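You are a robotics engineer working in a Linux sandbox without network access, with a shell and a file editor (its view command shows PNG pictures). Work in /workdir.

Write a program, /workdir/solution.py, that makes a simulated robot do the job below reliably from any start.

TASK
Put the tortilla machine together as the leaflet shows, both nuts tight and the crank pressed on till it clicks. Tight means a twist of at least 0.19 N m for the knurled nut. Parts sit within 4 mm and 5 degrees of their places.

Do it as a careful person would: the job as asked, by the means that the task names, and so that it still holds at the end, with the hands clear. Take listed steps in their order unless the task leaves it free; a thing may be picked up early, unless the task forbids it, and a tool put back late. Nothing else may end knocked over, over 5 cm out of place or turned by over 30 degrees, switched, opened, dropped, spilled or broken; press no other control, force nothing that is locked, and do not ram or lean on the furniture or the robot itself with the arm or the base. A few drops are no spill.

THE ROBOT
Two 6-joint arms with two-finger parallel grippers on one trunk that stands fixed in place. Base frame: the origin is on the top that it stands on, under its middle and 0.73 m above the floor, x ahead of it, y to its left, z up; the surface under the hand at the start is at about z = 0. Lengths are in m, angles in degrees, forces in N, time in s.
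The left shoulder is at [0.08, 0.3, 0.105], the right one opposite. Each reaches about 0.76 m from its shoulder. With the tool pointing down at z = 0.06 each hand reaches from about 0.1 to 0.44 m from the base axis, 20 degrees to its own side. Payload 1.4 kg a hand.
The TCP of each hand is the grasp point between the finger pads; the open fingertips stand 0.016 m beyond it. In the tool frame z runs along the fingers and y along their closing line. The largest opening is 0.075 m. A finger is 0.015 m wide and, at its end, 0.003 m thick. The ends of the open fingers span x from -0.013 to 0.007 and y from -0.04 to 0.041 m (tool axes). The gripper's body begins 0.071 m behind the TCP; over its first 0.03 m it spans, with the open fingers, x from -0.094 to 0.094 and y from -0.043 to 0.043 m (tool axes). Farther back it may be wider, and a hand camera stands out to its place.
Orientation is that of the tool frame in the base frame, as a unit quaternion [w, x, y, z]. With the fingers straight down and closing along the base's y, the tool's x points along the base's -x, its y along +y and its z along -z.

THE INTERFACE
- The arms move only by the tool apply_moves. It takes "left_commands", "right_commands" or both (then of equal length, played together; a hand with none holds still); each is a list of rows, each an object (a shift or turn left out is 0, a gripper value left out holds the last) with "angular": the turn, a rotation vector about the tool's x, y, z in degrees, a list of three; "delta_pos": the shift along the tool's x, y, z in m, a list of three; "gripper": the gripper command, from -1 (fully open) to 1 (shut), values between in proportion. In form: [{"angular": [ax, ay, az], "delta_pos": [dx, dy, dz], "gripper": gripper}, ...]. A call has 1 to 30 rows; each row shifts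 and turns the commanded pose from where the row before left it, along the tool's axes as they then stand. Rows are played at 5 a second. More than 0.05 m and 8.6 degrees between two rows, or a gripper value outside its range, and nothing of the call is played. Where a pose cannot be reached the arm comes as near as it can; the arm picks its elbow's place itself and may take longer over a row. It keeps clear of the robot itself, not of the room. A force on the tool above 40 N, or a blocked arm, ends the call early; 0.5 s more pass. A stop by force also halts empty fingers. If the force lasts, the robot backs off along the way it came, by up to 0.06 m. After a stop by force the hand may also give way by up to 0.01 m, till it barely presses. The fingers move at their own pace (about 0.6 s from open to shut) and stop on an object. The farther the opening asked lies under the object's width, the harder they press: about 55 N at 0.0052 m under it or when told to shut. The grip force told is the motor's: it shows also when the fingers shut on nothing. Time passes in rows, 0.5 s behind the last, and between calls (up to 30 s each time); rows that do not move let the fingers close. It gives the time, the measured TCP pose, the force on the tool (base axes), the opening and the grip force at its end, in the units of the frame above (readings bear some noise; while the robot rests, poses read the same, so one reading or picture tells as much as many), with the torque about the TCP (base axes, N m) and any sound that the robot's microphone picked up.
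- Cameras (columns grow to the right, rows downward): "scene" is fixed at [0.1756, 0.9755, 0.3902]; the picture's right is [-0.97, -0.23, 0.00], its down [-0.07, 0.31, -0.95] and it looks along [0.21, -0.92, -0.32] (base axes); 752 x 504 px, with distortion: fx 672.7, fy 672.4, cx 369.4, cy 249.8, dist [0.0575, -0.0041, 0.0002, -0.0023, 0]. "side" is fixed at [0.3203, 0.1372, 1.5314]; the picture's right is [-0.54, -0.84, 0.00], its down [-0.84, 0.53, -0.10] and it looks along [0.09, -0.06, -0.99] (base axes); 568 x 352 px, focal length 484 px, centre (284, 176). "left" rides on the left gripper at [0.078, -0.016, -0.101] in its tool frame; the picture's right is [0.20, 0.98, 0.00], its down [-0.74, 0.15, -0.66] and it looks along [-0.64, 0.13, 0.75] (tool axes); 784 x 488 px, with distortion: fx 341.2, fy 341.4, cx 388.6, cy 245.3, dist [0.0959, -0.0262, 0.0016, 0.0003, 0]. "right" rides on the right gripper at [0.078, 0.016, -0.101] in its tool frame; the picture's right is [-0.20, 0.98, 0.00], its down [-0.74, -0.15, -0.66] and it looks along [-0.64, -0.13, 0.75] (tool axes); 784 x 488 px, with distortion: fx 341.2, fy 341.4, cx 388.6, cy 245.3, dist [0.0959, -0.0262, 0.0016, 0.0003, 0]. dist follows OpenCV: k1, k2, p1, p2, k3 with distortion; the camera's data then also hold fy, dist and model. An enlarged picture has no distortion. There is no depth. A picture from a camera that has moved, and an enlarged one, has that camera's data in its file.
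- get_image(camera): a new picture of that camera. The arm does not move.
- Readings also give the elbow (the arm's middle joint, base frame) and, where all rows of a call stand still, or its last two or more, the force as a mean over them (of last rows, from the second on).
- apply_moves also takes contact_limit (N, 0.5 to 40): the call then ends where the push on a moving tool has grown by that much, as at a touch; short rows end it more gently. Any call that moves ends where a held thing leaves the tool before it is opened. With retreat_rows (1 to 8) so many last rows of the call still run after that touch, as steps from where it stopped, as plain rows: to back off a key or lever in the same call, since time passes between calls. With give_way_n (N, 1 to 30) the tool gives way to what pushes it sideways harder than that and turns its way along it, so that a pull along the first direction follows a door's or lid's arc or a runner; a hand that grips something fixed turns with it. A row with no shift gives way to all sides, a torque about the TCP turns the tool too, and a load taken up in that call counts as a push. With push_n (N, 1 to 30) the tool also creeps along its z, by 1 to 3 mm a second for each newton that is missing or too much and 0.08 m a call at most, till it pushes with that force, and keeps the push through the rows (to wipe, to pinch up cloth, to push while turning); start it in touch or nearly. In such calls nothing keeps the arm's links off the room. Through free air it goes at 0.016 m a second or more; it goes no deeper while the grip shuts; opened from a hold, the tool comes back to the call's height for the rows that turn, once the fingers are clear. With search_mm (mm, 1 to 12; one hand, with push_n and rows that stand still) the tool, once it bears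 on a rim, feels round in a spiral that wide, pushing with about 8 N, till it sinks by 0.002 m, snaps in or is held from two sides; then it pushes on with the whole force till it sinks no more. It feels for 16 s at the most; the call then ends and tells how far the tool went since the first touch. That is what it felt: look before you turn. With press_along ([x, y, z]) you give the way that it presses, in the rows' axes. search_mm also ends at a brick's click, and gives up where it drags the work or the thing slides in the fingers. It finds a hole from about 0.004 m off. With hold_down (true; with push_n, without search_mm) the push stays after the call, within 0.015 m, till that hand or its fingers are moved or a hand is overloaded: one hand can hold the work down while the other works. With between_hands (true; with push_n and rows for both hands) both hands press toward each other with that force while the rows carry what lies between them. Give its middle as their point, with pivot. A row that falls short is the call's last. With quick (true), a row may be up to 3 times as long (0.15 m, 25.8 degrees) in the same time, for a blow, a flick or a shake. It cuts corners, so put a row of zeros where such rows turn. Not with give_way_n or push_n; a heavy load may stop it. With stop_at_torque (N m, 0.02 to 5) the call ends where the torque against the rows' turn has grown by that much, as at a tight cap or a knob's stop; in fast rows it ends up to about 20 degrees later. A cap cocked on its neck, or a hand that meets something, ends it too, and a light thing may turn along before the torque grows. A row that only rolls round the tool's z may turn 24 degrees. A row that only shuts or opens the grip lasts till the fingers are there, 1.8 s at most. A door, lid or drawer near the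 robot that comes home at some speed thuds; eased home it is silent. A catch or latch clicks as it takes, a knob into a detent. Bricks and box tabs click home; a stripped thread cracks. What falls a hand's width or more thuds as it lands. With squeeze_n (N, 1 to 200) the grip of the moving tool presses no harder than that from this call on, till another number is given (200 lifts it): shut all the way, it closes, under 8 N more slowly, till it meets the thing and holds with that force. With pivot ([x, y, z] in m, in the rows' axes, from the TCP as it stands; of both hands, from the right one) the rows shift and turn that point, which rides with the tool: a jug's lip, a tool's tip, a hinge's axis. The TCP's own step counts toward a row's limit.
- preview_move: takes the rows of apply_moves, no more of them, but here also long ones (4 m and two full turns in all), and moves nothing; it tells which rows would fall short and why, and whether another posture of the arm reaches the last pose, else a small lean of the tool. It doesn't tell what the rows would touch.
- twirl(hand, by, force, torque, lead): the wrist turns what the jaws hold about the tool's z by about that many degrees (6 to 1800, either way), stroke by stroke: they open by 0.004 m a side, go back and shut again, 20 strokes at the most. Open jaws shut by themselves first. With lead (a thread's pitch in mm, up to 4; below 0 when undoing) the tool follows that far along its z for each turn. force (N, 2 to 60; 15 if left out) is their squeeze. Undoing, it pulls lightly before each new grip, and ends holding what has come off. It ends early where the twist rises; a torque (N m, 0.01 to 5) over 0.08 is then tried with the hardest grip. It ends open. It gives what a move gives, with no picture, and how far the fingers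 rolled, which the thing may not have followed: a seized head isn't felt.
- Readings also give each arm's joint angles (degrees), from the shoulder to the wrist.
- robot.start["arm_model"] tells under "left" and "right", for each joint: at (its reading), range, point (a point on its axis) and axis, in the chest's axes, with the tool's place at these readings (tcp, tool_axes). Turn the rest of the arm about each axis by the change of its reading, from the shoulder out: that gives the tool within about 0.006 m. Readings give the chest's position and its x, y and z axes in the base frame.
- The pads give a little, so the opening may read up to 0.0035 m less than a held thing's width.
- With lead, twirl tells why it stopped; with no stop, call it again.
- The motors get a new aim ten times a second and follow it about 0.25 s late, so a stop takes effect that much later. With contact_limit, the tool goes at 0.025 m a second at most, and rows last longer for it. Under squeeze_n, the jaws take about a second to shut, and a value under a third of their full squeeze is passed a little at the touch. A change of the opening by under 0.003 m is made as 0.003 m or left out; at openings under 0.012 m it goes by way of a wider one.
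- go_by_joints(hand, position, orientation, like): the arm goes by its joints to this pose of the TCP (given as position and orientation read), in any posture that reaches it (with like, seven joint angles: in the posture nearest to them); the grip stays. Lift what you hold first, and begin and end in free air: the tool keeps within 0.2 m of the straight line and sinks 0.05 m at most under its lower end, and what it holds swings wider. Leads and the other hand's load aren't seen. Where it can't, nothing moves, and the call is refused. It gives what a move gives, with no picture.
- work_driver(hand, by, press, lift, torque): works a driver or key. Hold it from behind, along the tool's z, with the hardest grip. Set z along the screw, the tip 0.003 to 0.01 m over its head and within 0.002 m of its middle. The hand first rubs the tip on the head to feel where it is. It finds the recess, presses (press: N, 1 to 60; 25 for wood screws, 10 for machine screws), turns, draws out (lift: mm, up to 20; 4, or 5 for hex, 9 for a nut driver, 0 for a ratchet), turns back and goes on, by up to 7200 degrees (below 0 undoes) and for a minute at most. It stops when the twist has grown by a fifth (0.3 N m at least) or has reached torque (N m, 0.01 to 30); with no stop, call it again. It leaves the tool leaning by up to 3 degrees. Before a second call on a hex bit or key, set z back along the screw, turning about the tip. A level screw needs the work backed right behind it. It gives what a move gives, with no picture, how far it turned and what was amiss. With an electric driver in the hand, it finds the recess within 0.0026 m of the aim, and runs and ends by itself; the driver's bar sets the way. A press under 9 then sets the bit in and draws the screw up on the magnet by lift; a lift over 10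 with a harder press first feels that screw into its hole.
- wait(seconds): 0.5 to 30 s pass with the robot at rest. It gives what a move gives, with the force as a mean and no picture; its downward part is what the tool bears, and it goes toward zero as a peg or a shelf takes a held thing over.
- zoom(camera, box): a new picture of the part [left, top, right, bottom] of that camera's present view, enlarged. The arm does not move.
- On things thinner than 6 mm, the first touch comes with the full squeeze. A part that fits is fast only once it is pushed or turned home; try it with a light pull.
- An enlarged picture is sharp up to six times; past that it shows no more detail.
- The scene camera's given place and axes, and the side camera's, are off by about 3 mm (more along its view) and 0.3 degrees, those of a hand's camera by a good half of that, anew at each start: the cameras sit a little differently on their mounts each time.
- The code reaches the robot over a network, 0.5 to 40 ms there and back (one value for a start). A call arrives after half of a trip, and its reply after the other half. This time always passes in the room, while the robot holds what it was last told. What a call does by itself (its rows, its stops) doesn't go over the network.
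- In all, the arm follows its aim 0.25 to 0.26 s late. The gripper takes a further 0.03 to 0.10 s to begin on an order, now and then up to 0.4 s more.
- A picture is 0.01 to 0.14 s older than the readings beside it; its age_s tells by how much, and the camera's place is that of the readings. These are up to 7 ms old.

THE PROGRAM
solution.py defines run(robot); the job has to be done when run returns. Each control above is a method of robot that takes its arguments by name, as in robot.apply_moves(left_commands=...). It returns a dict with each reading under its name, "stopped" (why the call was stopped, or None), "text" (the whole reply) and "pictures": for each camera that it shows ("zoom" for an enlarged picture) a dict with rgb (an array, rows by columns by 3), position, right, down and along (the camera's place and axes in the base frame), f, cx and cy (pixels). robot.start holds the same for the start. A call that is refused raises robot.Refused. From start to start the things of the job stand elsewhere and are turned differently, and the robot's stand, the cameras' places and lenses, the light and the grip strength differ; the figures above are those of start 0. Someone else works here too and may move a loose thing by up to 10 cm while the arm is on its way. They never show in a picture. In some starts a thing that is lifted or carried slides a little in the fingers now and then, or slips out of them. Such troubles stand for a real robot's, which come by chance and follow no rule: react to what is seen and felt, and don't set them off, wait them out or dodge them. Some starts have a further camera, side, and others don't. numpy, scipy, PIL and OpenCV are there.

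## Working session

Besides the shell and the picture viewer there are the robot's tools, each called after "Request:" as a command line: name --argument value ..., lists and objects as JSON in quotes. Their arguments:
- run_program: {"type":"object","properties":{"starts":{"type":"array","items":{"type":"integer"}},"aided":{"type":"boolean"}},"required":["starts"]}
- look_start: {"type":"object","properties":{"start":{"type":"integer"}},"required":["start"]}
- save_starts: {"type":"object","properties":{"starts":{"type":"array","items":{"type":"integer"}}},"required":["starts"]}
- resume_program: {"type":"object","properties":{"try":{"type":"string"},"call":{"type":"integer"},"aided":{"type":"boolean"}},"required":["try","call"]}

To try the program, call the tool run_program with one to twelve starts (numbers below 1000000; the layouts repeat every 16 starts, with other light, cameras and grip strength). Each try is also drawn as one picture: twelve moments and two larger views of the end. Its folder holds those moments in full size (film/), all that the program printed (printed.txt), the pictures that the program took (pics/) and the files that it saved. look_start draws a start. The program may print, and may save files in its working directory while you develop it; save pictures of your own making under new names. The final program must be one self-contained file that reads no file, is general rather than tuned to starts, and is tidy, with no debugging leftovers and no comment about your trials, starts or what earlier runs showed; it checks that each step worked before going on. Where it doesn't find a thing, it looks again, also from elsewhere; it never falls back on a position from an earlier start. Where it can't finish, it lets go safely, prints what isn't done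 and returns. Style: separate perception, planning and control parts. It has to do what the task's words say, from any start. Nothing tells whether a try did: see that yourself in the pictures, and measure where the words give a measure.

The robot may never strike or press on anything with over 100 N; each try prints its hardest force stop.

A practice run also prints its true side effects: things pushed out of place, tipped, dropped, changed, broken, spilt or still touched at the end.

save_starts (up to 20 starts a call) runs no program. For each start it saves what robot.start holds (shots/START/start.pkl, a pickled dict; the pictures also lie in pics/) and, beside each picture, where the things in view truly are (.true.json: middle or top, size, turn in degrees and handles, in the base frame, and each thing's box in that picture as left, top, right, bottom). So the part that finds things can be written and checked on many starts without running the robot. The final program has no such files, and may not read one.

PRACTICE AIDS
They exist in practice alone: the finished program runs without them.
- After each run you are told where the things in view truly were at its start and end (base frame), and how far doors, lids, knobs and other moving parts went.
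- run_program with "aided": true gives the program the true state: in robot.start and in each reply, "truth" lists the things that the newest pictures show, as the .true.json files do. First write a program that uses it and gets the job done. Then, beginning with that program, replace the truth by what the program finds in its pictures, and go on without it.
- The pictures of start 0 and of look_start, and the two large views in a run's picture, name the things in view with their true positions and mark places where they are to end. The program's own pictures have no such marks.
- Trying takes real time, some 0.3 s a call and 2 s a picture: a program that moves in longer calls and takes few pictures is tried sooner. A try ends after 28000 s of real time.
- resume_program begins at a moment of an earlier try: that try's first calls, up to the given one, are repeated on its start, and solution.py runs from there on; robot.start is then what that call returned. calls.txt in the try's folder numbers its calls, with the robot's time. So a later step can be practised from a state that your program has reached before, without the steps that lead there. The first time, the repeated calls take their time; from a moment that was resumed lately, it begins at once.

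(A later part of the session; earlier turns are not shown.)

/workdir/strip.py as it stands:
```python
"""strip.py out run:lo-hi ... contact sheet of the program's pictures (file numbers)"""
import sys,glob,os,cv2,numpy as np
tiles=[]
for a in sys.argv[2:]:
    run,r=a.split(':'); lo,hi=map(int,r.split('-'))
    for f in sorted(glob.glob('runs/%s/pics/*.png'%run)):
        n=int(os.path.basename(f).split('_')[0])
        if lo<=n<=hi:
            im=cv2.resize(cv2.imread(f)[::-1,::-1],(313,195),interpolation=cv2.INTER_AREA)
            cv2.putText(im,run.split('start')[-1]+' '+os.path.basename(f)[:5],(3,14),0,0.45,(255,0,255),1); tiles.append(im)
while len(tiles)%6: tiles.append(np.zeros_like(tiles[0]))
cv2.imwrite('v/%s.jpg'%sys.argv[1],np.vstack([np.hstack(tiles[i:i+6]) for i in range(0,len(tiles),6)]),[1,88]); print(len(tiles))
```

View /workdir/v/a.jpg

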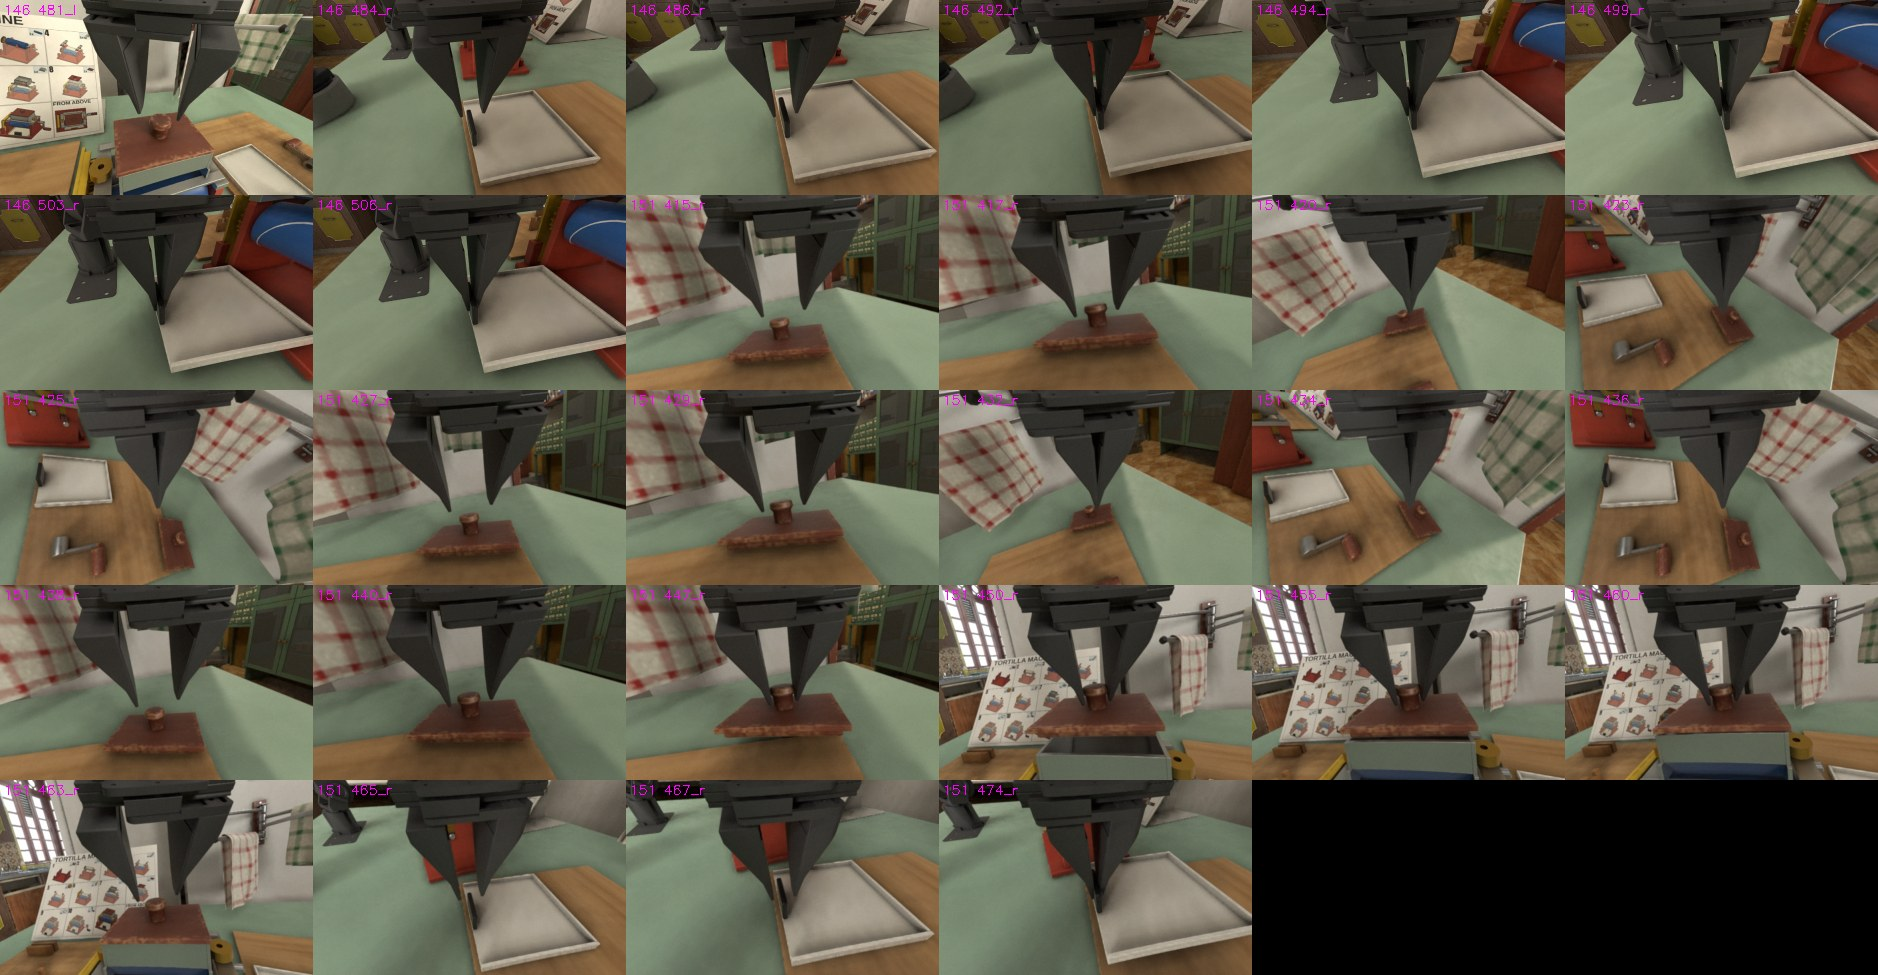

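```bash
cd /workdir && python strip.py a 052_start146:411-479 052_start152:405-460; python strip.py b 052_start145:500-600; python strip.py c 052_start149:135-200 052_start150:135-215
```

```text
36
36
36
```

View /workdir/v/a.jpg

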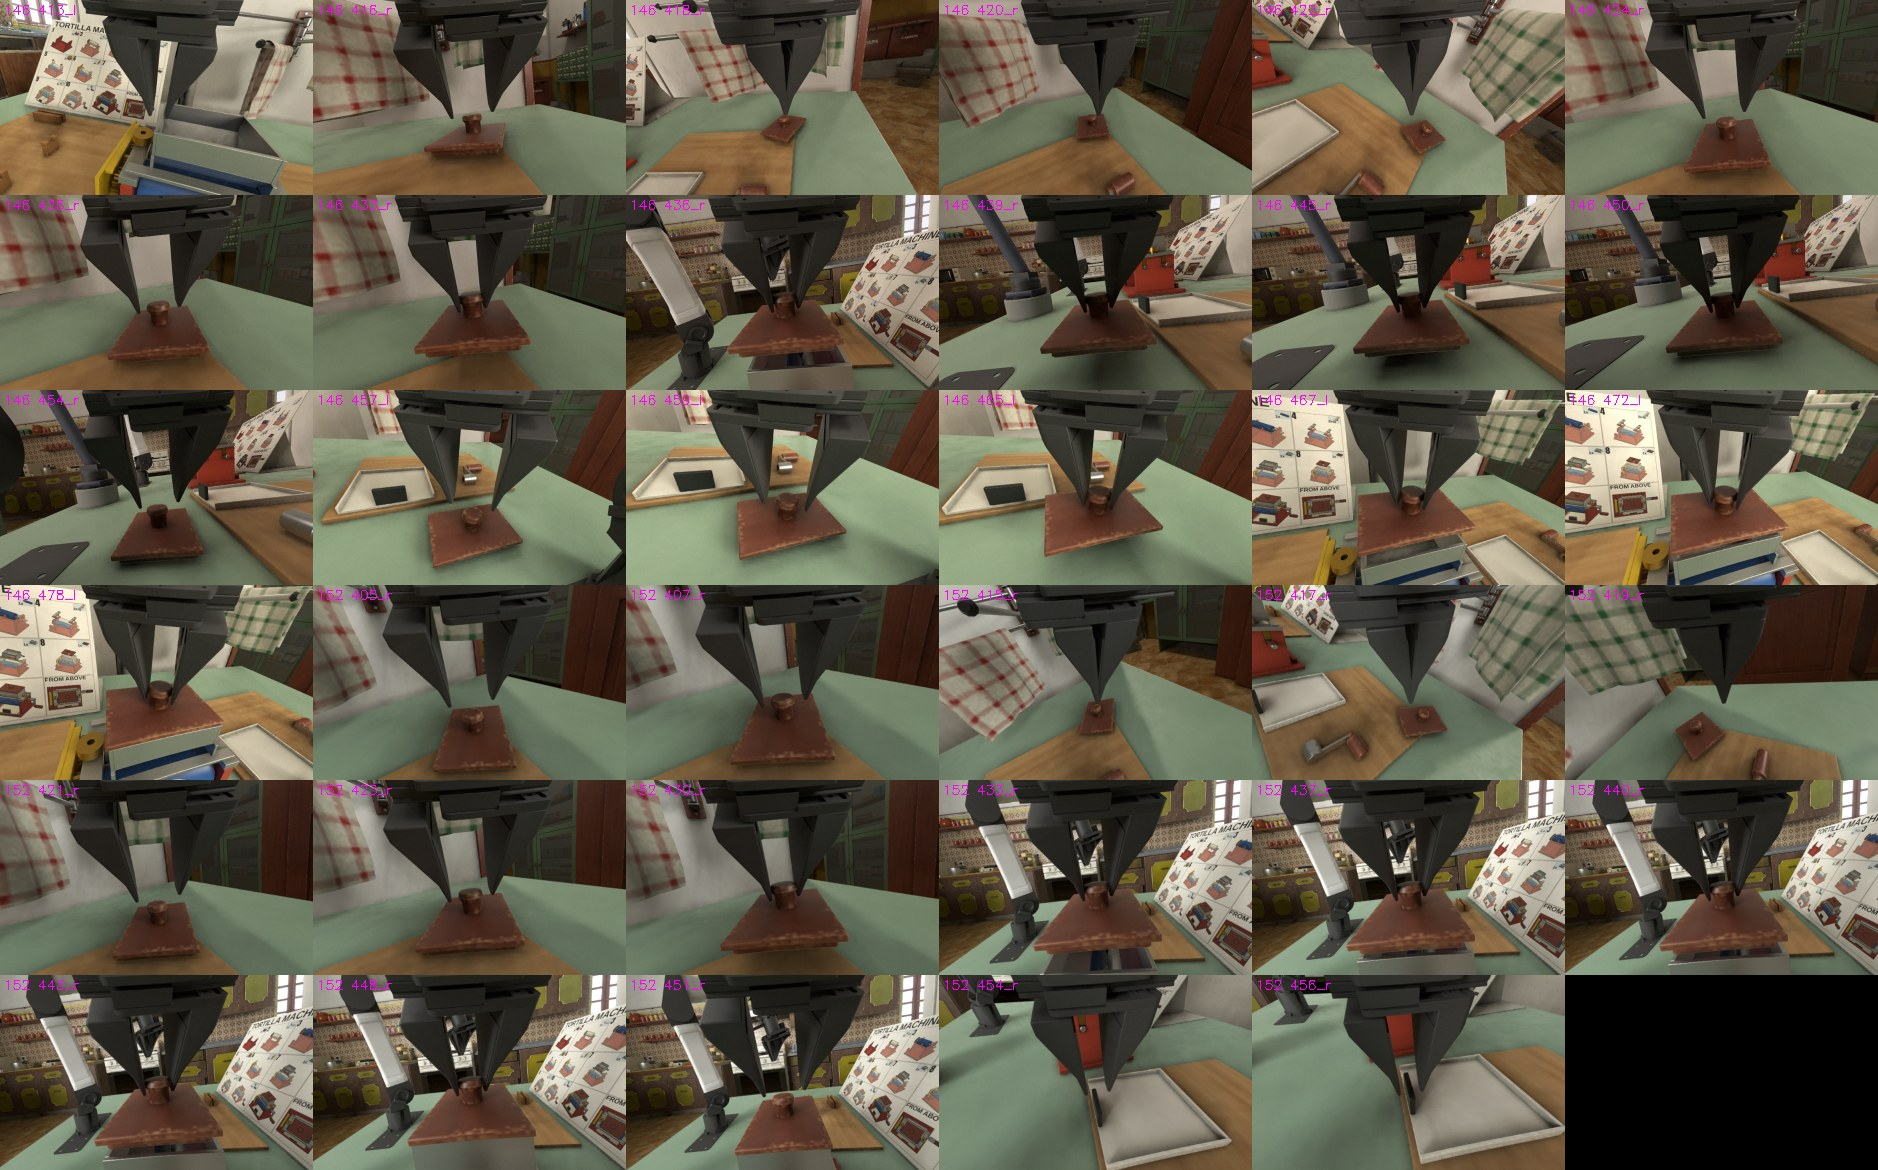

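View /workdir/v/b.jpg

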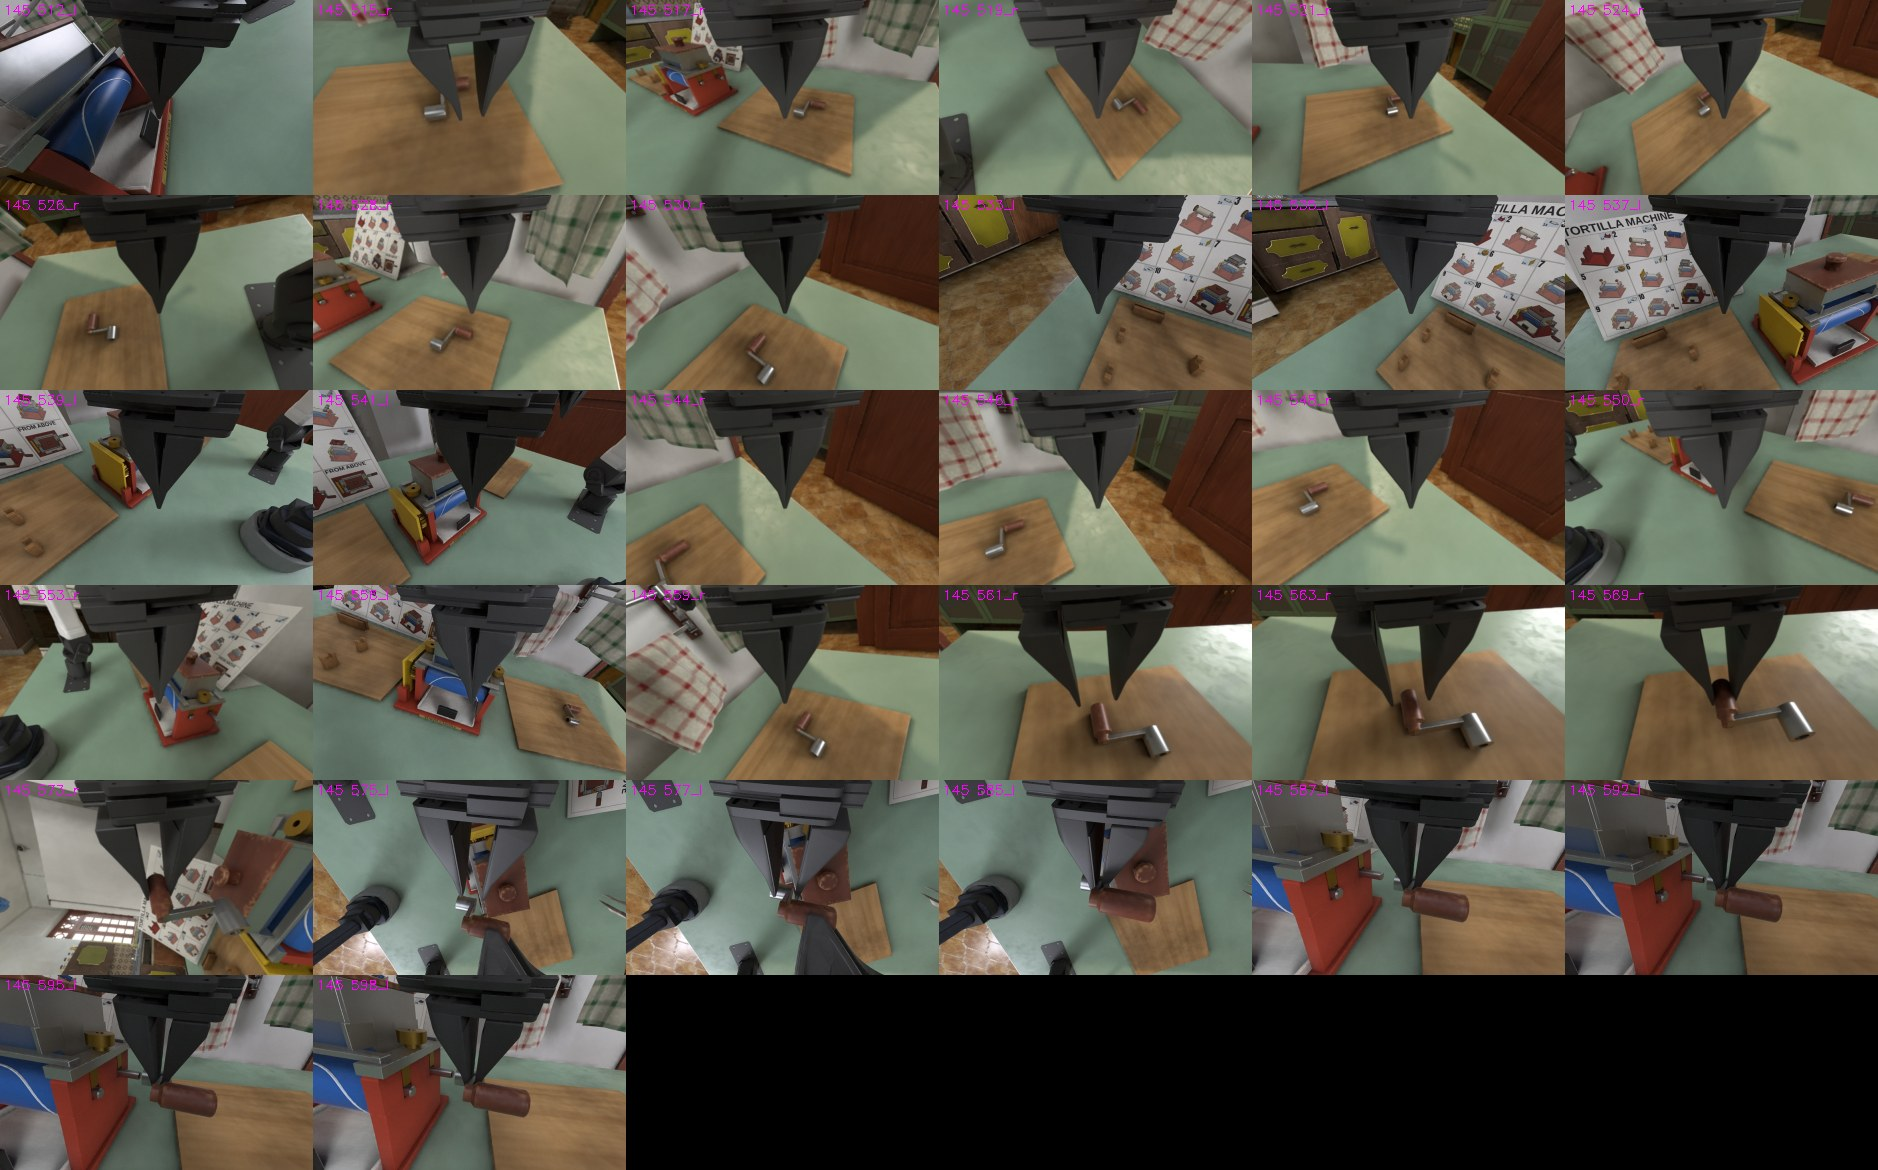

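```bash
cd /workdir; cmp solution.py sol_built_052.py
```

```text
(no output)
```

Request:
run_program --starts '[154,155,156,157,158,159,160,161,162]'

```text
start 154: the program ran to its end; ended at 893 s after 495 calls; force stops 0; side effects: none; picture: runs/053_start154/film.png
truly, at the start (base frame, m): tortilla machine frame middle [0.325, 0.045, 0.062], turned -90.0 degrees; white roller middle [0.375, 0.353, 0.035], turned -180.0 degrees; blue roller middle [0.295, 0.364, 0.035], turned -180.0 degrees; bearing bar middle [0.44, 0.24, 0.022], turned -90.0 degrees; bearing bar middle [0.44, 0.188, 0.022], turned -90.0 degrees; gear guard middle [0.469, 0.385, 0.058], turned 0.0 degrees; dough hopper middle [0.475, -0.2, 0.034], turned -101.0 degrees; hopper lid middle [0.488, -0.421, 0.025], turned 137.0 degrees; tortilla slide middle [0.351, -0.17, 0.023], turned -101.0 degrees; knurled nut middle [0.456, 0.287, 0.016], turned 112.0 degrees; knurled nut middle [0.157, 0.163, 0.008], turned -97.0 degrees; machine crank middle [0.325, -0.325, 0.018], turned -11.0 degrees; parts board middle [0.38, 0.315, 0.02], turned -90.0 degrees; parts board middle [0.393, -0.254, 0.004], turned -101.0 degrees; tortilla machine leaflet middle [0.618, 0.294, 0.133], turned -90.0 degrees; glass cloth middle [0.665, -0.192, 0.151], its own corners [[0.763, -0.255, 0.049], [0.587, -0.117, 0.047], [0.576, -0.129, 0.05], [0.745, -0.27, 0.05]], 13% lying open
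truly, at the end (base frame, m): tortilla machine frame middle [0.325, 0.045, 0.062], turned -90.0 degrees; white roller middle [0.349, 0.027, 0.08], turned -180.0 degrees; blue roller middle [0.302, 0.036, 0.08], turned -180.0 degrees; bearing bar middle [0.325, -0.036, 0.099], turned -90.0 degrees; bearing bar middle [0.325, 0.1, 0.099], turned -90.0 degrees; gear guard middle [0.325, 0.124, 0.062], turned -90.0 degrees; dough hopper middle [0.324, 0.032, 0.131], turned -90.0 degrees; hopper lid middle [0.324, 0.032, 0.168], turned -90.0 degrees; tortilla slide middle [0.321, 0.032, 0.027], turned -90.0 degrees; knurled nut middle [0.325, -0.035, 0.12], turned -85.0 degrees; knurled nut middle [0.325, 0.101, 0.12], turned 169.0 degrees; machine crank middle [0.347, -0.085, 0.054], turned 180.0 degrees; parts board middle [0.38, 0.315, 0.02], turned -90.0 degrees; parts board middle [0.393, -0.254, 0.004], turned -100.0 degrees; tortilla machine leaflet middle [0.618, 0.294, 0.133], turned -90.0 degrees; pot cloth middle [0.656, -0.434, 0.222], its own corners [[0.739, -0.352, 0.134], [0.563, -0.482, 0.12], [0.57, -0.512, 0.143], [0.751, -0.377, 0.127]], 14% lying open
truly, parts that move: second towel arm turns from 0 (shut) to 122 (open) degrees: 77 at the start, 77 to 77 on the way, 77 at the end; lowest towel arm turns from 0 (shut) to 122 (open) degrees: 42 at the start, 42 to 42 on the way, 42 at the end; third towel arm turns from 0 (shut) to 122 (open) degrees: 117 at the start, 117 to 117 on the way, 117 at the end
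The tortilla machine is put together.

start 155: the program ran to its end; ended at 966 s after 517 calls; force stops 0; side effects: none; picture: runs/053_start155/film.png
truly, at the start (base frame, m): tortilla machine frame middle [0.325, 0.145, 0.062], turned -90.0 degrees; white roller middle [0.375, 0.453, 0.035], turned -180.0 degrees; blue roller middle [0.295, 0.464, 0.035], turned -180.0 degrees; bearing bar middle [0.44, 0.34, 0.022], turned -90.0 degrees; bearing bar middle [0.418, 0.282, 0.022], turned 60.0 degrees; gear guard middle [0.469, 0.485, 0.058], turned 0.0 degrees; dough hopper middle [0.483, -0.015, 0.031], turned -114.0 degrees; hopper lid middle [0.458, -0.304, 0.025], turned 176.0 degrees; tortilla slide middle [0.323, -0.1, 0.023], turned -90.0 degrees; knurled nut middle [0.345, 0.3, 0.016], turned -90.0 degrees; knurled nut middle [0.289, 0.3, 0.016], turned -90.0 degrees; machine crank middle [0.326, -0.258, 0.018], turned 0.0 degrees; parts board middle [0.38, 0.415, 0.02], turned -90.0 degrees; parts board middle [0.38, -0.175, 0.004], turned -90.0 degrees; tortilla machine leaflet middle [0.619, 0.388, 0.133], turned -90.0 degrees; pot cloth middle [0.656, -0.334, 0.222], its own corners [[0.739, -0.252, 0.134], [0.563, -0.382, 0.12], [0.57, -0.412, 0.143], [0.751, -0.277, 0.127]], 14% lying open
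truly, at the end (base frame, m): tortilla machine frame middle [0.325, 0.145, 0.062], turned -90.0 degrees; white roller middle [0.349, 0.127, 0.08], turned -180.0 degrees; blue roller middle [0.301, 0.136, 0.08], turned 180.0 degrees; bearing bar middle [0.325, 0.065, 0.099], turned -90.0 degrees; bearing bar middle [0.325, 0.2, 0.099], turned 90.0 degrees; gear guard middle [0.324, 0.222, 0.061], turned -90.0 degrees; dough hopper middle [0.325, 0.133, 0.131], turned -90.0 degrees; hopper lid middle [0.326, 0.133, 0.168], turned -90.0 degrees; tortilla slide middle [0.321, 0.132, 0.027], turned -90.0 degrees; knurled nut middle [0.325, 0.201, 0.12], turned 127.0 degrees; knurled nut middle [0.325, 0.065, 0.12], turned 27.0 degrees; machine crank middle [0.347, 0.015, 0.054], turned 180.0 degrees; parts board middle [0.381, 0.415, 0.02], turned -90.0 degrees; parts board middle [0.38, -0.175, 0.004], turned -90.0 degrees; tortilla machine leaflet middle [0.619, 0.388, 0.133], turned -90.0 degrees; pot cloth middle [0.656, -0.334, 0.222], its own corners [[0.739, -0.252, 0.134], [0.563, -0.382, 0.12], [0.57, -0.412, 0.143], [0.751, -0.277, 0.127]], 14% lying open
truly, parts that move: second towel arm turns from 0 (shut) to 122 (open) degrees: 77 at the start, 77 to 77 on the way, 77 at the end; lowest towel arm turns from 0 (shut) to 122 (open) degrees: 42 at the start, 42 to 42 on the way, 42 at the end
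hopper: the hopper is in the fingers' way
The tortilla machine is put together.

start 156: the program ran to its end; ended at 927 s after 517 calls; force stops 0; side effects: none; picture: runs/053_start156/film.png
truly, at the start (base frame, m): tortilla machine frame middle [0.325, 0.145, 0.062], turned -90.0 degrees; white roller middle [0.375, 0.453, 0.035], turned -180.0 degrees; blue roller middle [0.295, 0.464, 0.035], turned -180.0 degrees; bearing bar middle [0.44, 0.34, 0.022], turned -90.0 degrees; bearing bar middle [0.44, 0.288, 0.022], turned -90.0 degrees; gear guard middle [0.469, 0.485, 0.058], turned 0.0 degrees; dough hopper middle [0.476, -0.136, 0.034], turned -92.0 degrees; hopper lid middle [0.438, -0.308, 0.025], turned -96.0 degrees; tortilla slide middle [0.349, -0.125, 0.023], turned -92.0 degrees; knurled nut middle [0.427, 0.387, 0.016], turned 108.0 degrees; knurled nut middle [0.289, 0.3, 0.016], turned -90.0 degrees; machine crank middle [0.348, -0.284, 0.018], turned -2.0 degrees; parts board middle [0.404, -0.202, 0.004], turned -92.0 degrees; parts board middle [0.38, 0.415, 0.02], turned -90.0 degrees; tortilla machine leaflet middle [0.623, 0.414, 0.133], turned -89.0 degrees; pot cloth middle [0.656, -0.334, 0.222], its own corners [[0.739, -0.252, 0.134], [0.563, -0.382, 0.12], [0.57, -0.412, 0.143], [0.751, -0.277, 0.127]], 14% lying open
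truly, at the end (base frame, m): tortilla machine frame middle [0.325, 0.145, 0.062], turned -90.0 degrees; white roller middle [0.349, 0.127, 0.08], turned -180.0 degrees; blue roller middle [0.301, 0.138, 0.08], turned -180.0 degrees; bearing bar middle [0.325, 0.2, 0.1], turned -90.0 degrees; bearing bar middle [0.325, 0.064, 0.099], turned -90.0 degrees; gear guard middle [0.326, 0.222, 0.061], turned -90.0 degrees; dough hopper middle [0.325, 0.133, 0.131], turned -90.0 degrees; hopper lid middle [0.326, 0.133, 0.168], turned -90.0 degrees; tortilla slide middle [0.321, 0.133, 0.027], turned -90.0 degrees; knurled nut middle [0.325, 0.201, 0.12], turned -95.0 degrees; knurled nut middle [0.325, 0.065, 0.12], turned -53.0 degrees; machine crank middle [0.347, 0.015, 0.054], turned 180.0 degrees; parts board middle [0.38, 0.415, 0.02], turned -90.0 degrees; parts board middle [0.404, -0.202, 0.004], turned -92.0 degrees; tortilla machine leaflet middle [0.623, 0.414, 0.133], turned -89.0 degrees; pot cloth middle [0.656, -0.334, 0.222], its own corners [[0.739, -0.252, 0.134], [0.563, -0.382, 0.12], [0.57, -0.412, 0.143], [0.751, -0.277, 0.127]], 14% lying open
truly, parts that move: second towel arm turns from 0 (shut) to 122 (open) degrees: 77 at the start, 77 to 77 on the way, 77 at the end; lowest towel arm turns from 0 (shut) to 122 (open) degrees: 42 at the start, 42 to 42 on the way, 42 at the end; third towel arm turns from 0 (shut) to 122 (open) degrees: 117 at the start, 117 to 117 on the way, 117 at the end
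The tortilla machine is put together.

start 157: the program ran to its end; ended at 731 s after 351 calls; force stops 0; side effects: none; picture: runs/053_start157/film.png
truly, at the start (base frame, m): tortilla machine frame middle [0.325, 0.045, 0.062], turned -90.0 degrees; white roller middle [0.375, 0.353, 0.035], turned -180.0 degrees; blue roller middle [0.295, 0.364, 0.035], turned -180.0 degrees; bearing bar middle [0.44, 0.24, 0.022], turned -90.0 degrees; bearing bar middle [0.434, 0.314, 0.022], turned 1.0 degrees; gear guard middle [0.469, 0.385, 0.058], turned 0.0 degrees; dough hopper middle [0.483, -0.208, 0.034], turned -93.0 degrees; hopper lid middle [0.509, -0.354, 0.025], turned -99.0 degrees; tortilla slide middle [0.356, -0.193, 0.023], turned -93.0 degrees; knurled nut middle [0.488, 0.306, 0.016], turned 176.0 degrees; knurled nut middle [0.221, 0.301, 0.008], turned -158.0 degrees; machine crank middle [0.35, -0.351, 0.018], turned -3.0 degrees; parts board middle [0.38, 0.315, 0.02], turned -90.0 degrees; parts board middle [0.409, -0.272, 0.004], turned -93.0 degrees; tortilla machine leaflet middle [0.625, 0.3, 0.133], turned -90.0 degrees; glass cloth middle [0.665, -0.192, 0.151], its own corners [[0.763, -0.255, 0.049], [0.587, -0.117, 0.047], [0.576, -0.129, 0.05], [0.745, -0.27, 0.05]], 13% lying open
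truly, at the end (base frame, m): tortilla machine frame middle [0.325, 0.045, 0.062], turned -90.0 degrees; white roller middle [0.349, 0.024, 0.08], turned -180.0 degrees; blue roller middle [0.302, 0.037, 0.08], turned -180.0 degrees; bearing bar middle [0.324, -0.036, 0.1], turned -90.0 degrees; bearing bar middle [0.325, 0.1, 0.099], turned -90.0 degrees; gear guard middle [0.47, 0.385, 0.058], turned 0.0 degrees; dough hopper middle [0.483, -0.208, 0.034], turned -93.0 degrees; hopper lid middle [0.509, -0.354, 0.025], turned -99.0 degrees; tortilla slide middle [0.356, -0.193, 0.023], turned -93.0 degrees; knurled nut middle [0.325, 0.101, 0.12], turned 134.0 degrees; knurled nut middle [0.136, 0.291, 0.008], turned -158.0 degrees; machine crank middle [0.35, -0.351, 0.018], turned -3.0 degrees; parts board middle [0.38, 0.315, 0.02], turned -90.0 degrees; parts board middle [0.409, -0.272, 0.004], turned -93.0 degrees; tortilla machine leaflet middle [0.625, 0.3, 0.133], turned -90.0 degrees; pot cloth middle [0.656, -0.434, 0.222], its own corners [[0.739, -0.352, 0.134], [0.563, -0.482, 0.12], [0.57, -0.512, 0.143], [0.751, -0.377, 0.127]], 14% lying open
truly, parts that move: second towel arm turns from 0 (shut) to 122 (open) degrees: 77 at the start, 77 to 77 on the way, 77 at the end
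nut: the nut is not where it was
nut: the nut cannot be gripped where it seems to lie
nut: the nut cannot be gripped where it seems to lie
nut: the nut cannot be gripped where it seems to lie
nut: the nut cannot be gripped where it seems to lie
nut: the nut cannot be gripped where it seems to lie
nut: the nut cannot be gripped where it seems to lie
nut: the nut cannot be gripped where it seems to lie
nut: the nut cannot be gripped where it seems to lie
Not done: nut, gear guard, hopper, lid, slide, crank

start 158: the program ran to its end; ended at 1024 s after 533 calls; force stops 0; side effects: none; picture: runs/053_start158/film.png
truly, at the start (base frame, m): tortilla machine frame middle [0.325, -0.055, 0.062], turned -90.0 degrees; white roller middle [0.375, 0.253, 0.035], turned -180.0 degrees; blue roller middle [0.295, 0.264, 0.035], turned -180.0 degrees; bearing bar middle [0.44, 0.14, 0.022], turned -90.0 degrees; bearing bar middle [0.44, 0.088, 0.022], turned -90.0 degrees; gear guard middle [0.469, 0.285, 0.058], turned 0.0 degrees; dough hopper middle [0.467, -0.298, 0.033], turned -120.0 degrees; hopper lid middle [0.472, -0.505, 0.025], turned -83.0 degrees; tortilla slide middle [0.317, -0.356, 0.023], turned -83.0 degrees; knurled nut middle [0.446, 0.198, 0.016], turned -121.0 degrees; knurled nut middle [0.289, 0.1, 0.016], turned -90.0 degrees; machine crank middle [0.34, -0.513, 0.018], turned 7.0 degrees; parts board middle [0.38, 0.215, 0.02], turned -90.0 degrees; parts board middle [0.383, -0.424, 0.004], turned -83.0 degrees; tortilla machine leaflet middle [0.62, 0.156, 0.133], turned -91.0 degrees; glass cloth middle [0.665, -0.292, 0.151], its own corners [[0.763, -0.355, 0.049], [0.587, -0.217, 0.047], [0.576, -0.229,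 0.05], [0.745, -0.37, 0.05]], 13% lying open
truly, at the end (base frame, m): tortilla machine frame middle [0.325, -0.055, 0.062], turned -90.0 degrees; white roller middle [0.349, -0.073, 0.08], turned 180.0 degrees; blue roller middle [0.302, -0.063, 0.08], turned -180.0 degrees; bearing bar middle [0.326, 0.0, 0.099], turned -90.0 degrees; bearing bar middle [0.325, -0.135, 0.099], turned -90.0 degrees; gear guard middle [0.324, 0.023, 0.062], turned -90.0 degrees; dough hopper middle [0.326, -0.067, 0.131], turned -90.0 degrees; hopper lid middle [0.325, -0.068, 0.168], turned 90.0 degrees; tortilla slide middle [0.321, -0.068, 0.027], turned -90.0 degrees; knurled nut middle [0.325, -0.135, 0.12], turned 136.0 degrees; knurled nut middle [0.325, 0.001, 0.12], turned 28.0 degrees; machine crank middle [0.347, -0.185, 0.054], turned 180.0 degrees; parts board middle [0.383, -0.424, 0.004], turned -83.0 degrees; parts board middle [0.382, 0.215, 0.02], turned -89.0 degrees; second towel arm middle [0.657, -0.406, 0.28], turned to 77.0 degrees (shut 0.0, open 122.0); pot cloth middle [0.656, -0.534, 0.222], its own corners [[0.739, -0.452, 0.134], [0.563, -0.582, 0.12], [0.57, -0.612, 0.143], [0.751, -0.477, 0.127]], 14% lying open
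truly, parts that move: second towel arm turns from 0 (shut) to 122 (open) degrees: 77 at the start, 77 to 77 on the way, 77 at the end; lowest towel arm turns from 0 (shut) to 122 (open) degrees: 42 at the start, 42 to 42 on the way, 42 at the end; brown carton back wall turns from 90 (shut) to 0 (open) degrees: 178 at the start, 178 to 178 on the way, 178 at the end; third towel arm turns from 0 (shut) to 122 (open) degrees: 117 at the start, 117 to 117 on the way, 117 at the end; top towel arm turns from 0 (shut) to 122 (open) degrees: 12 at the start, 12 to 12 on the way, 12 at the end
The tortilla machine is put together.

start 159: the program ran to its end; ended at 987 s after 532 calls; force stops 0; side effects: none; picture: runs/053_start159/film.png
truly, at the start (base frame, m): tortilla machine frame middle [0.325, -0.005, 0.062], turned -90.0 degrees; white roller middle [0.379, 0.322, 0.035], turned -179.0 degrees; blue roller middle [0.299, 0.332, 0.035], turned -179.0 degrees; bearing bar middle [0.445, 0.209, 0.022], turned -90.0 degrees; bearing bar middle [0.451, 0.128, 0.018], turned -28.0 degrees; gear guard middle [0.473, 0.354, 0.058], turned 0.0 degrees; dough hopper middle [0.476, -0.215, 0.034], turned -84.0 degrees; hopper lid middle [0.503, -0.422, 0.025], turned -77.0 degrees; tortilla slide middle [0.349, -0.221, 0.023], turned -84.0 degrees; knurled nut middle [0.386, 0.126, 0.011], turned -175.0 degrees; knurled nut middle [0.294, 0.168, 0.016], turned -90.0 degrees; machine crank middle [0.369, -0.378, 0.018], turned 6.0 degrees; parts board middle [0.384, 0.284, 0.02], turned -90.0 degrees; parts board middle [0.414, -0.29, 0.004], turned -84.0 degrees; tortilla machine leaflet middle [0.625, 0.25, 0.133], turned -90.0 degrees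; glass cloth middle [0.665, -0.242, 0.151], its own corners [[0.763, -0.305, 0.049], [0.587, -0.167, 0.047], [0.576, -0.179, 0.05], [0.745, -0.32, 0.05]], 13% lying open
truly, at the end (base frame, m): tortilla machine frame middle [0.325, -0.005, 0.062], turned -90.0 degrees; white roller middle [0.349, -0.023, 0.08], turned 0.0 degrees; blue roller middle [0.302, -0.012, 0.08], turned -180.0 degrees; bearing bar middle [0.325, -0.086, 0.099], turned -89.0 degrees; bearing bar middle [0.325, 0.05, 0.099], turned 90.0 degrees; gear guard middle [0.325, 0.073, 0.062], turned -90.0 degrees; dough hopper middle [0.326, -0.018, 0.131], turned -90.0 degrees; hopper lid middle [0.326, -0.017, 0.168], turned -90.0 degrees; tortilla slide middle [0.321, -0.018, 0.027], turned -90.0 degrees; knurled nut middle [0.325, -0.085, 0.12], turned -67.0 degrees; knurled nut middle [0.325, 0.051, 0.12], turned 64.0 degrees; machine crank middle [0.349, -0.135, 0.054], turned 1.0 degrees; parts board middle [0.384, 0.284, 0.02], turned -90.0 degrees; parts board middle [0.414, -0.29, 0.004], turned -84.0 degrees; pot cloth middle [0.656, -0.484, 0.222], its own corners [[0.739, -0.402, 0.134], [0.563, -0.532, 0.12], [0.57, -0.562, 0.143], [0.751, -0.427, 0.127]], 14% lying open; second towel arm middle [0.657, -0.356, 0.28], turned to 77.0 degrees (shut 0.0, open 122.0)
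truly, parts that move: second towel arm turns from 0 (shut) to 122 (open) degrees: 77 at the start, 77 to 77 on the way, 77 at the end; lowest towel arm turns from 0 (shut) to 122 (open) degrees: 42 at the start, 42 to 42 on the way, 42 at the end
The tortilla machine is put together.

start 160: the program ran to its end; ended at 1064 s after 585 calls; force stops 0; side effects: none; picture: runs/053_start160/film.png
truly, at the start (base frame, m): tortilla machine frame middle [0.325, 0.045, 0.062], turned -90.0 degrees; white roller middle [0.375, 0.353, 0.035], turned -180.0 degrees; blue roller middle [0.295, 0.364, 0.035], turned -180.0 degrees; bearing bar middle [0.446, 0.171, 0.018], turned 153.0 degrees; bearing bar middle [0.432, 0.434, 0.022], turned -174.0 degrees; gear guard middle [0.469, 0.385, 0.058], turned 0.0 degrees; dough hopper middle [0.494, -0.234, 0.032], turned -93.0 degrees; hopper lid middle [0.462, -0.392, 0.025], turned -128.0 degrees; tortilla slide middle [0.323, -0.198, 0.023], turned -94.0 degrees; knurled nut middle [0.436, 0.292, 0.016], turned 30.0 degrees; knurled nut middle [0.289, 0.2, 0.016], turned -90.0 degrees; machine crank middle [0.315, -0.356, 0.018], turned -4.0 degrees; parts board middle [0.38, 0.315, 0.02], turned -90.0 degrees; parts board middle [0.375, -0.277, 0.004], turned -94.0 degrees; tortilla machine leaflet middle [0.625, 0.3, 0.133], turned -90.0 degrees; glass cloth middle [0.665, -0.192, 0.151], its own corners [[0.763, -0.255, 0.049], [0.587, -0.117, 0.047], [0.576, -0.129, 0.05], [0.745, -0.27, 0.05]], 13% lying open
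truly, at the end (base frame, m): tortilla machine frame middle [0.325, 0.045, 0.062], turned -90.0 degrees; white roller middle [0.349, 0.028, 0.08], turned 180.0 degrees; blue roller middle [0.302, 0.037, 0.08], turned 180.0 degrees; bearing bar middle [0.325, -0.035, 0.099], turned -90.0 degrees; bearing bar middle [0.326, 0.102, 0.099], turned 90.0 degrees; gear guard middle [0.324, 0.122, 0.061], turned -90.0 degrees; dough hopper middle [0.324, 0.034, 0.131], turned -90.0 degrees; hopper lid middle [0.325, 0.034, 0.168], turned -91.0 degrees; tortilla slide middle [0.321, 0.032, 0.027], turned -90.0 degrees; knurled nut middle [0.325, 0.101, 0.12], turned -143.0 degrees; knurled nut middle [0.325, -0.035, 0.12], turned -149.0 degrees; machine crank middle [0.349, -0.085, 0.054], turned 179.0 degrees; parts board middle [0.38, 0.315, 0.02], turned -90.0 degrees; parts board middle [0.375, -0.277, 0.004], turned -94.0 degrees; tortilla machine leaflet middle [0.625, 0.3, 0.133], turned -90.0 degrees; pot cloth middle [0.656, -0.434, 0.222], its own corners [[0.739, -0.352, 0.134], [0.563, -0.482, 0.12], [0.57, -0.512, 0.143], [0.751, -0.377, 0.127]], 14% lying open
truly, parts that move: second towel arm turns from 0 (shut) to 122 (open) degrees: 77 at the start, 77 to 77 on the way, 77 at the end; third towel arm turns from 0 (shut) to 122 (open) degrees: 117 at the start, 117 to 117 on the way, 117 at the end; lowest towel arm turns from 0 (shut) to 122 (open) degrees: 42 at the start, 42 to 42 on the way, 42 at the end
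The tortilla machine is put together.

start 161: the program ran to its end; ended at 942 s after 515 calls; force stops 0; side effects: none; picture: runs/053_start161/film.png
truly, at the start (base frame, m): tortilla machine frame middle [0.325, 0.045, 0.062], turned -90.0 degrees; white roller middle [0.375, 0.353, 0.035], turned -180.0 degrees; blue roller middle [0.295, 0.364, 0.035], turned -180.0 degrees; bearing bar middle [0.44, 0.24, 0.022], turned -90.0 degrees; bearing bar middle [0.454, 0.166, 0.022], turned 86.0 degrees; gear guard middle [0.469, 0.385, 0.058], turned 0.0 degrees; dough hopper middle [0.459, -0.188, 0.034], turned -81.0 degrees; hopper lid middle [0.487, -0.379, 0.025], turned -48.0 degrees; tortilla slide middle [0.332, -0.2, 0.023], turned -81.0 degrees; knurled nut middle [0.345, 0.2, 0.016], turned -90.0 degrees; knurled nut middle [0.289, 0.2, 0.016], turned -90.0 degrees; machine crank middle [0.358, -0.355, 0.018], turned 9.0 degrees; parts board middle [0.38, 0.315, 0.02], turned -90.0 degrees; parts board middle [0.399, -0.265, 0.004], turned -81.0 degrees; tortilla machine leaflet middle [0.625, 0.3, 0.133], turned -90.0 degrees; glass cloth middle [0.665, -0.192, 0.151], its own corners [[0.763, -0.255, 0.049], [0.587, -0.117, 0.047], [0.576, -0.129, 0.05], [0.745, -0.27, 0.05]], 13% lying open
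truly, at the end (base frame, m): tortilla machine frame middle [0.325, 0.045, 0.062], turned -90.0 degrees; white roller middle [0.349, 0.028, 0.08], turned 180.0 degrees; blue roller middle [0.302, 0.036, 0.08], turned 180.0 degrees; bearing bar middle [0.326, 0.1, 0.099], turned -90.0 degrees; bearing bar middle [0.326, -0.036, 0.099], turned 90.0 degrees; gear guard middle [0.325, 0.123, 0.062], turned -90.0 degrees; dough hopper middle [0.326, 0.032, 0.131], turned -90.0 degrees; hopper lid middle [0.326, 0.031, 0.168], turned -91.0 degrees; tortilla slide middle [0.321, 0.032, 0.027], turned -90.0 degrees; knurled nut middle [0.325, -0.035, 0.12], turned -75.0 degrees; knurled nut middle [0.325, 0.101, 0.12], turned -86.0 degrees; machine crank middle [0.347, -0.085, 0.054], turned 180.0 degrees; parts board middle [0.38, 0.315, 0.02], turned -90.0 degrees; parts board middle [0.399, -0.265, 0.004], turned -81.0 degrees; tortilla machine leaflet middle [0.625, 0.3, 0.133], turned -90.0 degrees; pot cloth middle [0.656, -0.434, 0.222], its own corners [[0.739, -0.352, 0.134], [0.563, -0.482, 0.12], [0.57, -0.512, 0.143], [0.751, -0.377, 0.127]], 14% lying open
truly, parts that move: second towel arm turns from 0 (shut) to 122 (open) degrees: 77 at the start, 77 to 77 on the way, 77 at the end; lowest towel arm turns from 0 (shut) to 122 (open) degrees: 42 at the start, 42 to 42 on the way, 42 at the end; third towel arm turns from 0 (shut) to 122 (open) degrees: 117 at the start, 117 to 117 on the way, 117 at the end; top towel arm turns from 0 (shut) to 122 (open) degrees: 12 at the start, 12 to 12 on the way, 12 at the end
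gear guard: the left hand was stopped (stopped in row 6 (left hand): the held thing left the tool; the commanded pose is now the measured one)
The tortilla machine is put together.

start 162: the program ran to its end; ended at 1349 s after 638 calls; force stops 0; side effects: none; picture: runs/053_start162/film.png
truly, at the start (base frame, m): tortilla machine frame middle [0.325, 0.145, 0.062], turned -90.0 degrees; white roller middle [0.375, 0.453, 0.035], turned -180.0 degrees; blue roller middle [0.295, 0.464, 0.035], turned -180.0 degrees; bearing bar middle [0.44, 0.34, 0.022], turned -90.0 degrees; bearing bar middle [0.44, 0.288, 0.022], turned -90.0 degrees; gear guard middle [0.469, 0.485, 0.058], turned 0.0 degrees; dough hopper middle [0.439, -0.089, 0.034], turned -85.0 degrees; hopper lid middle [0.515, -0.275, 0.024], turned -19.0 degrees; tortilla slide middle [0.312, -0.092, 0.023], turned -85.0 degrees; knurled nut middle [0.345, 0.3, 0.016], turned -90.0 degrees; knurled nut middle [0.227, 0.408, 0.008], turned 83.0 degrees; machine crank middle [0.327, -0.249, 0.018], turned 5.0 degrees; parts board middle [0.374, -0.162, 0.004], turned -85.0 degrees; pot cloth middle [0.656, -0.334, 0.222], its own corners [[0.739, -0.252, 0.134], [0.563, -0.382, 0.12], [0.57, -0.412, 0.143], [0.751, -0.277, 0.127]], 14% lying open; parts board middle [0.38, 0.415, 0.02], turned -90.0 degrees; second towel arm middle [0.657, -0.206, 0.28], turned to 77.0 degrees (shut 0.0, open 122.0)
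truly, at the end (base frame, m): tortilla machine frame middle [0.325, 0.145, 0.062], turned -90.0 degrees; white roller middle [0.349, 0.126, 0.08], turned -180.0 degrees; blue roller middle [0.301, 0.138, 0.08], turned 180.0 degrees; bearing bar middle [0.325, 0.064, 0.099], turned -90.0 degrees; bearing bar middle [0.325, 0.2, 0.099], turned -90.0 degrees; gear guard middle [0.325, 0.223, 0.062], turned -90.0 degrees; dough hopper middle [0.325, 0.133, 0.131], turned -90.0 degrees; hopper lid middle [0.515, -0.275, 0.024], turned -19.0 degrees; tortilla slide middle [0.312, -0.092, 0.023], turned -85.0 degrees; knurled nut middle [0.325, 0.065, 0.12], turned 30.0 degrees; knurled nut middle [0.325, 0.201, 0.12], turned -64.0 degrees; machine crank middle [0.327, -0.249, 0.018], turned 5.0 degrees; parts board middle [0.38, 0.415, 0.02], turned -90.0 degrees; parts board middle [0.374, -0.162, 0.004], turned -85.0 degrees; tortilla machine leaflet middle [0.619, 0.422, 0.133], turned -90.0 degrees; pot cloth middle [0.656, -0.334, 0.222], its own corners [[0.739, -0.252, 0.134], [0.563, -0.382, 0.12], [0.57, -0.412, 0.143], [0.751, -0.277, 0.127]], 14% lying open
truly, parts that move: second towel arm turns from 0 (shut) to 122 (open) degrees: 77 at the start, 77 to 77 on the way, 77 at the end; lowest towel arm turns from 0 (shut) to 122 (open) degrees: 42 at the start, 42 to 42 on the way, 42 at the end; third towel arm turns from 0 (shut) to 122 (open) degrees: 117 at the start, 117 to 117 on the way, 117 at the end
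lid: the lid is not where it was
lid: no lid is to be seen
lid: no lid is to be seen
lid: no lid is to be seen
lid: no lid is to be seen
lid: no lid is to be seen
lid: no lid is to be seen
lid: the lid is not where it was
Not done: lid, slide, crank
```

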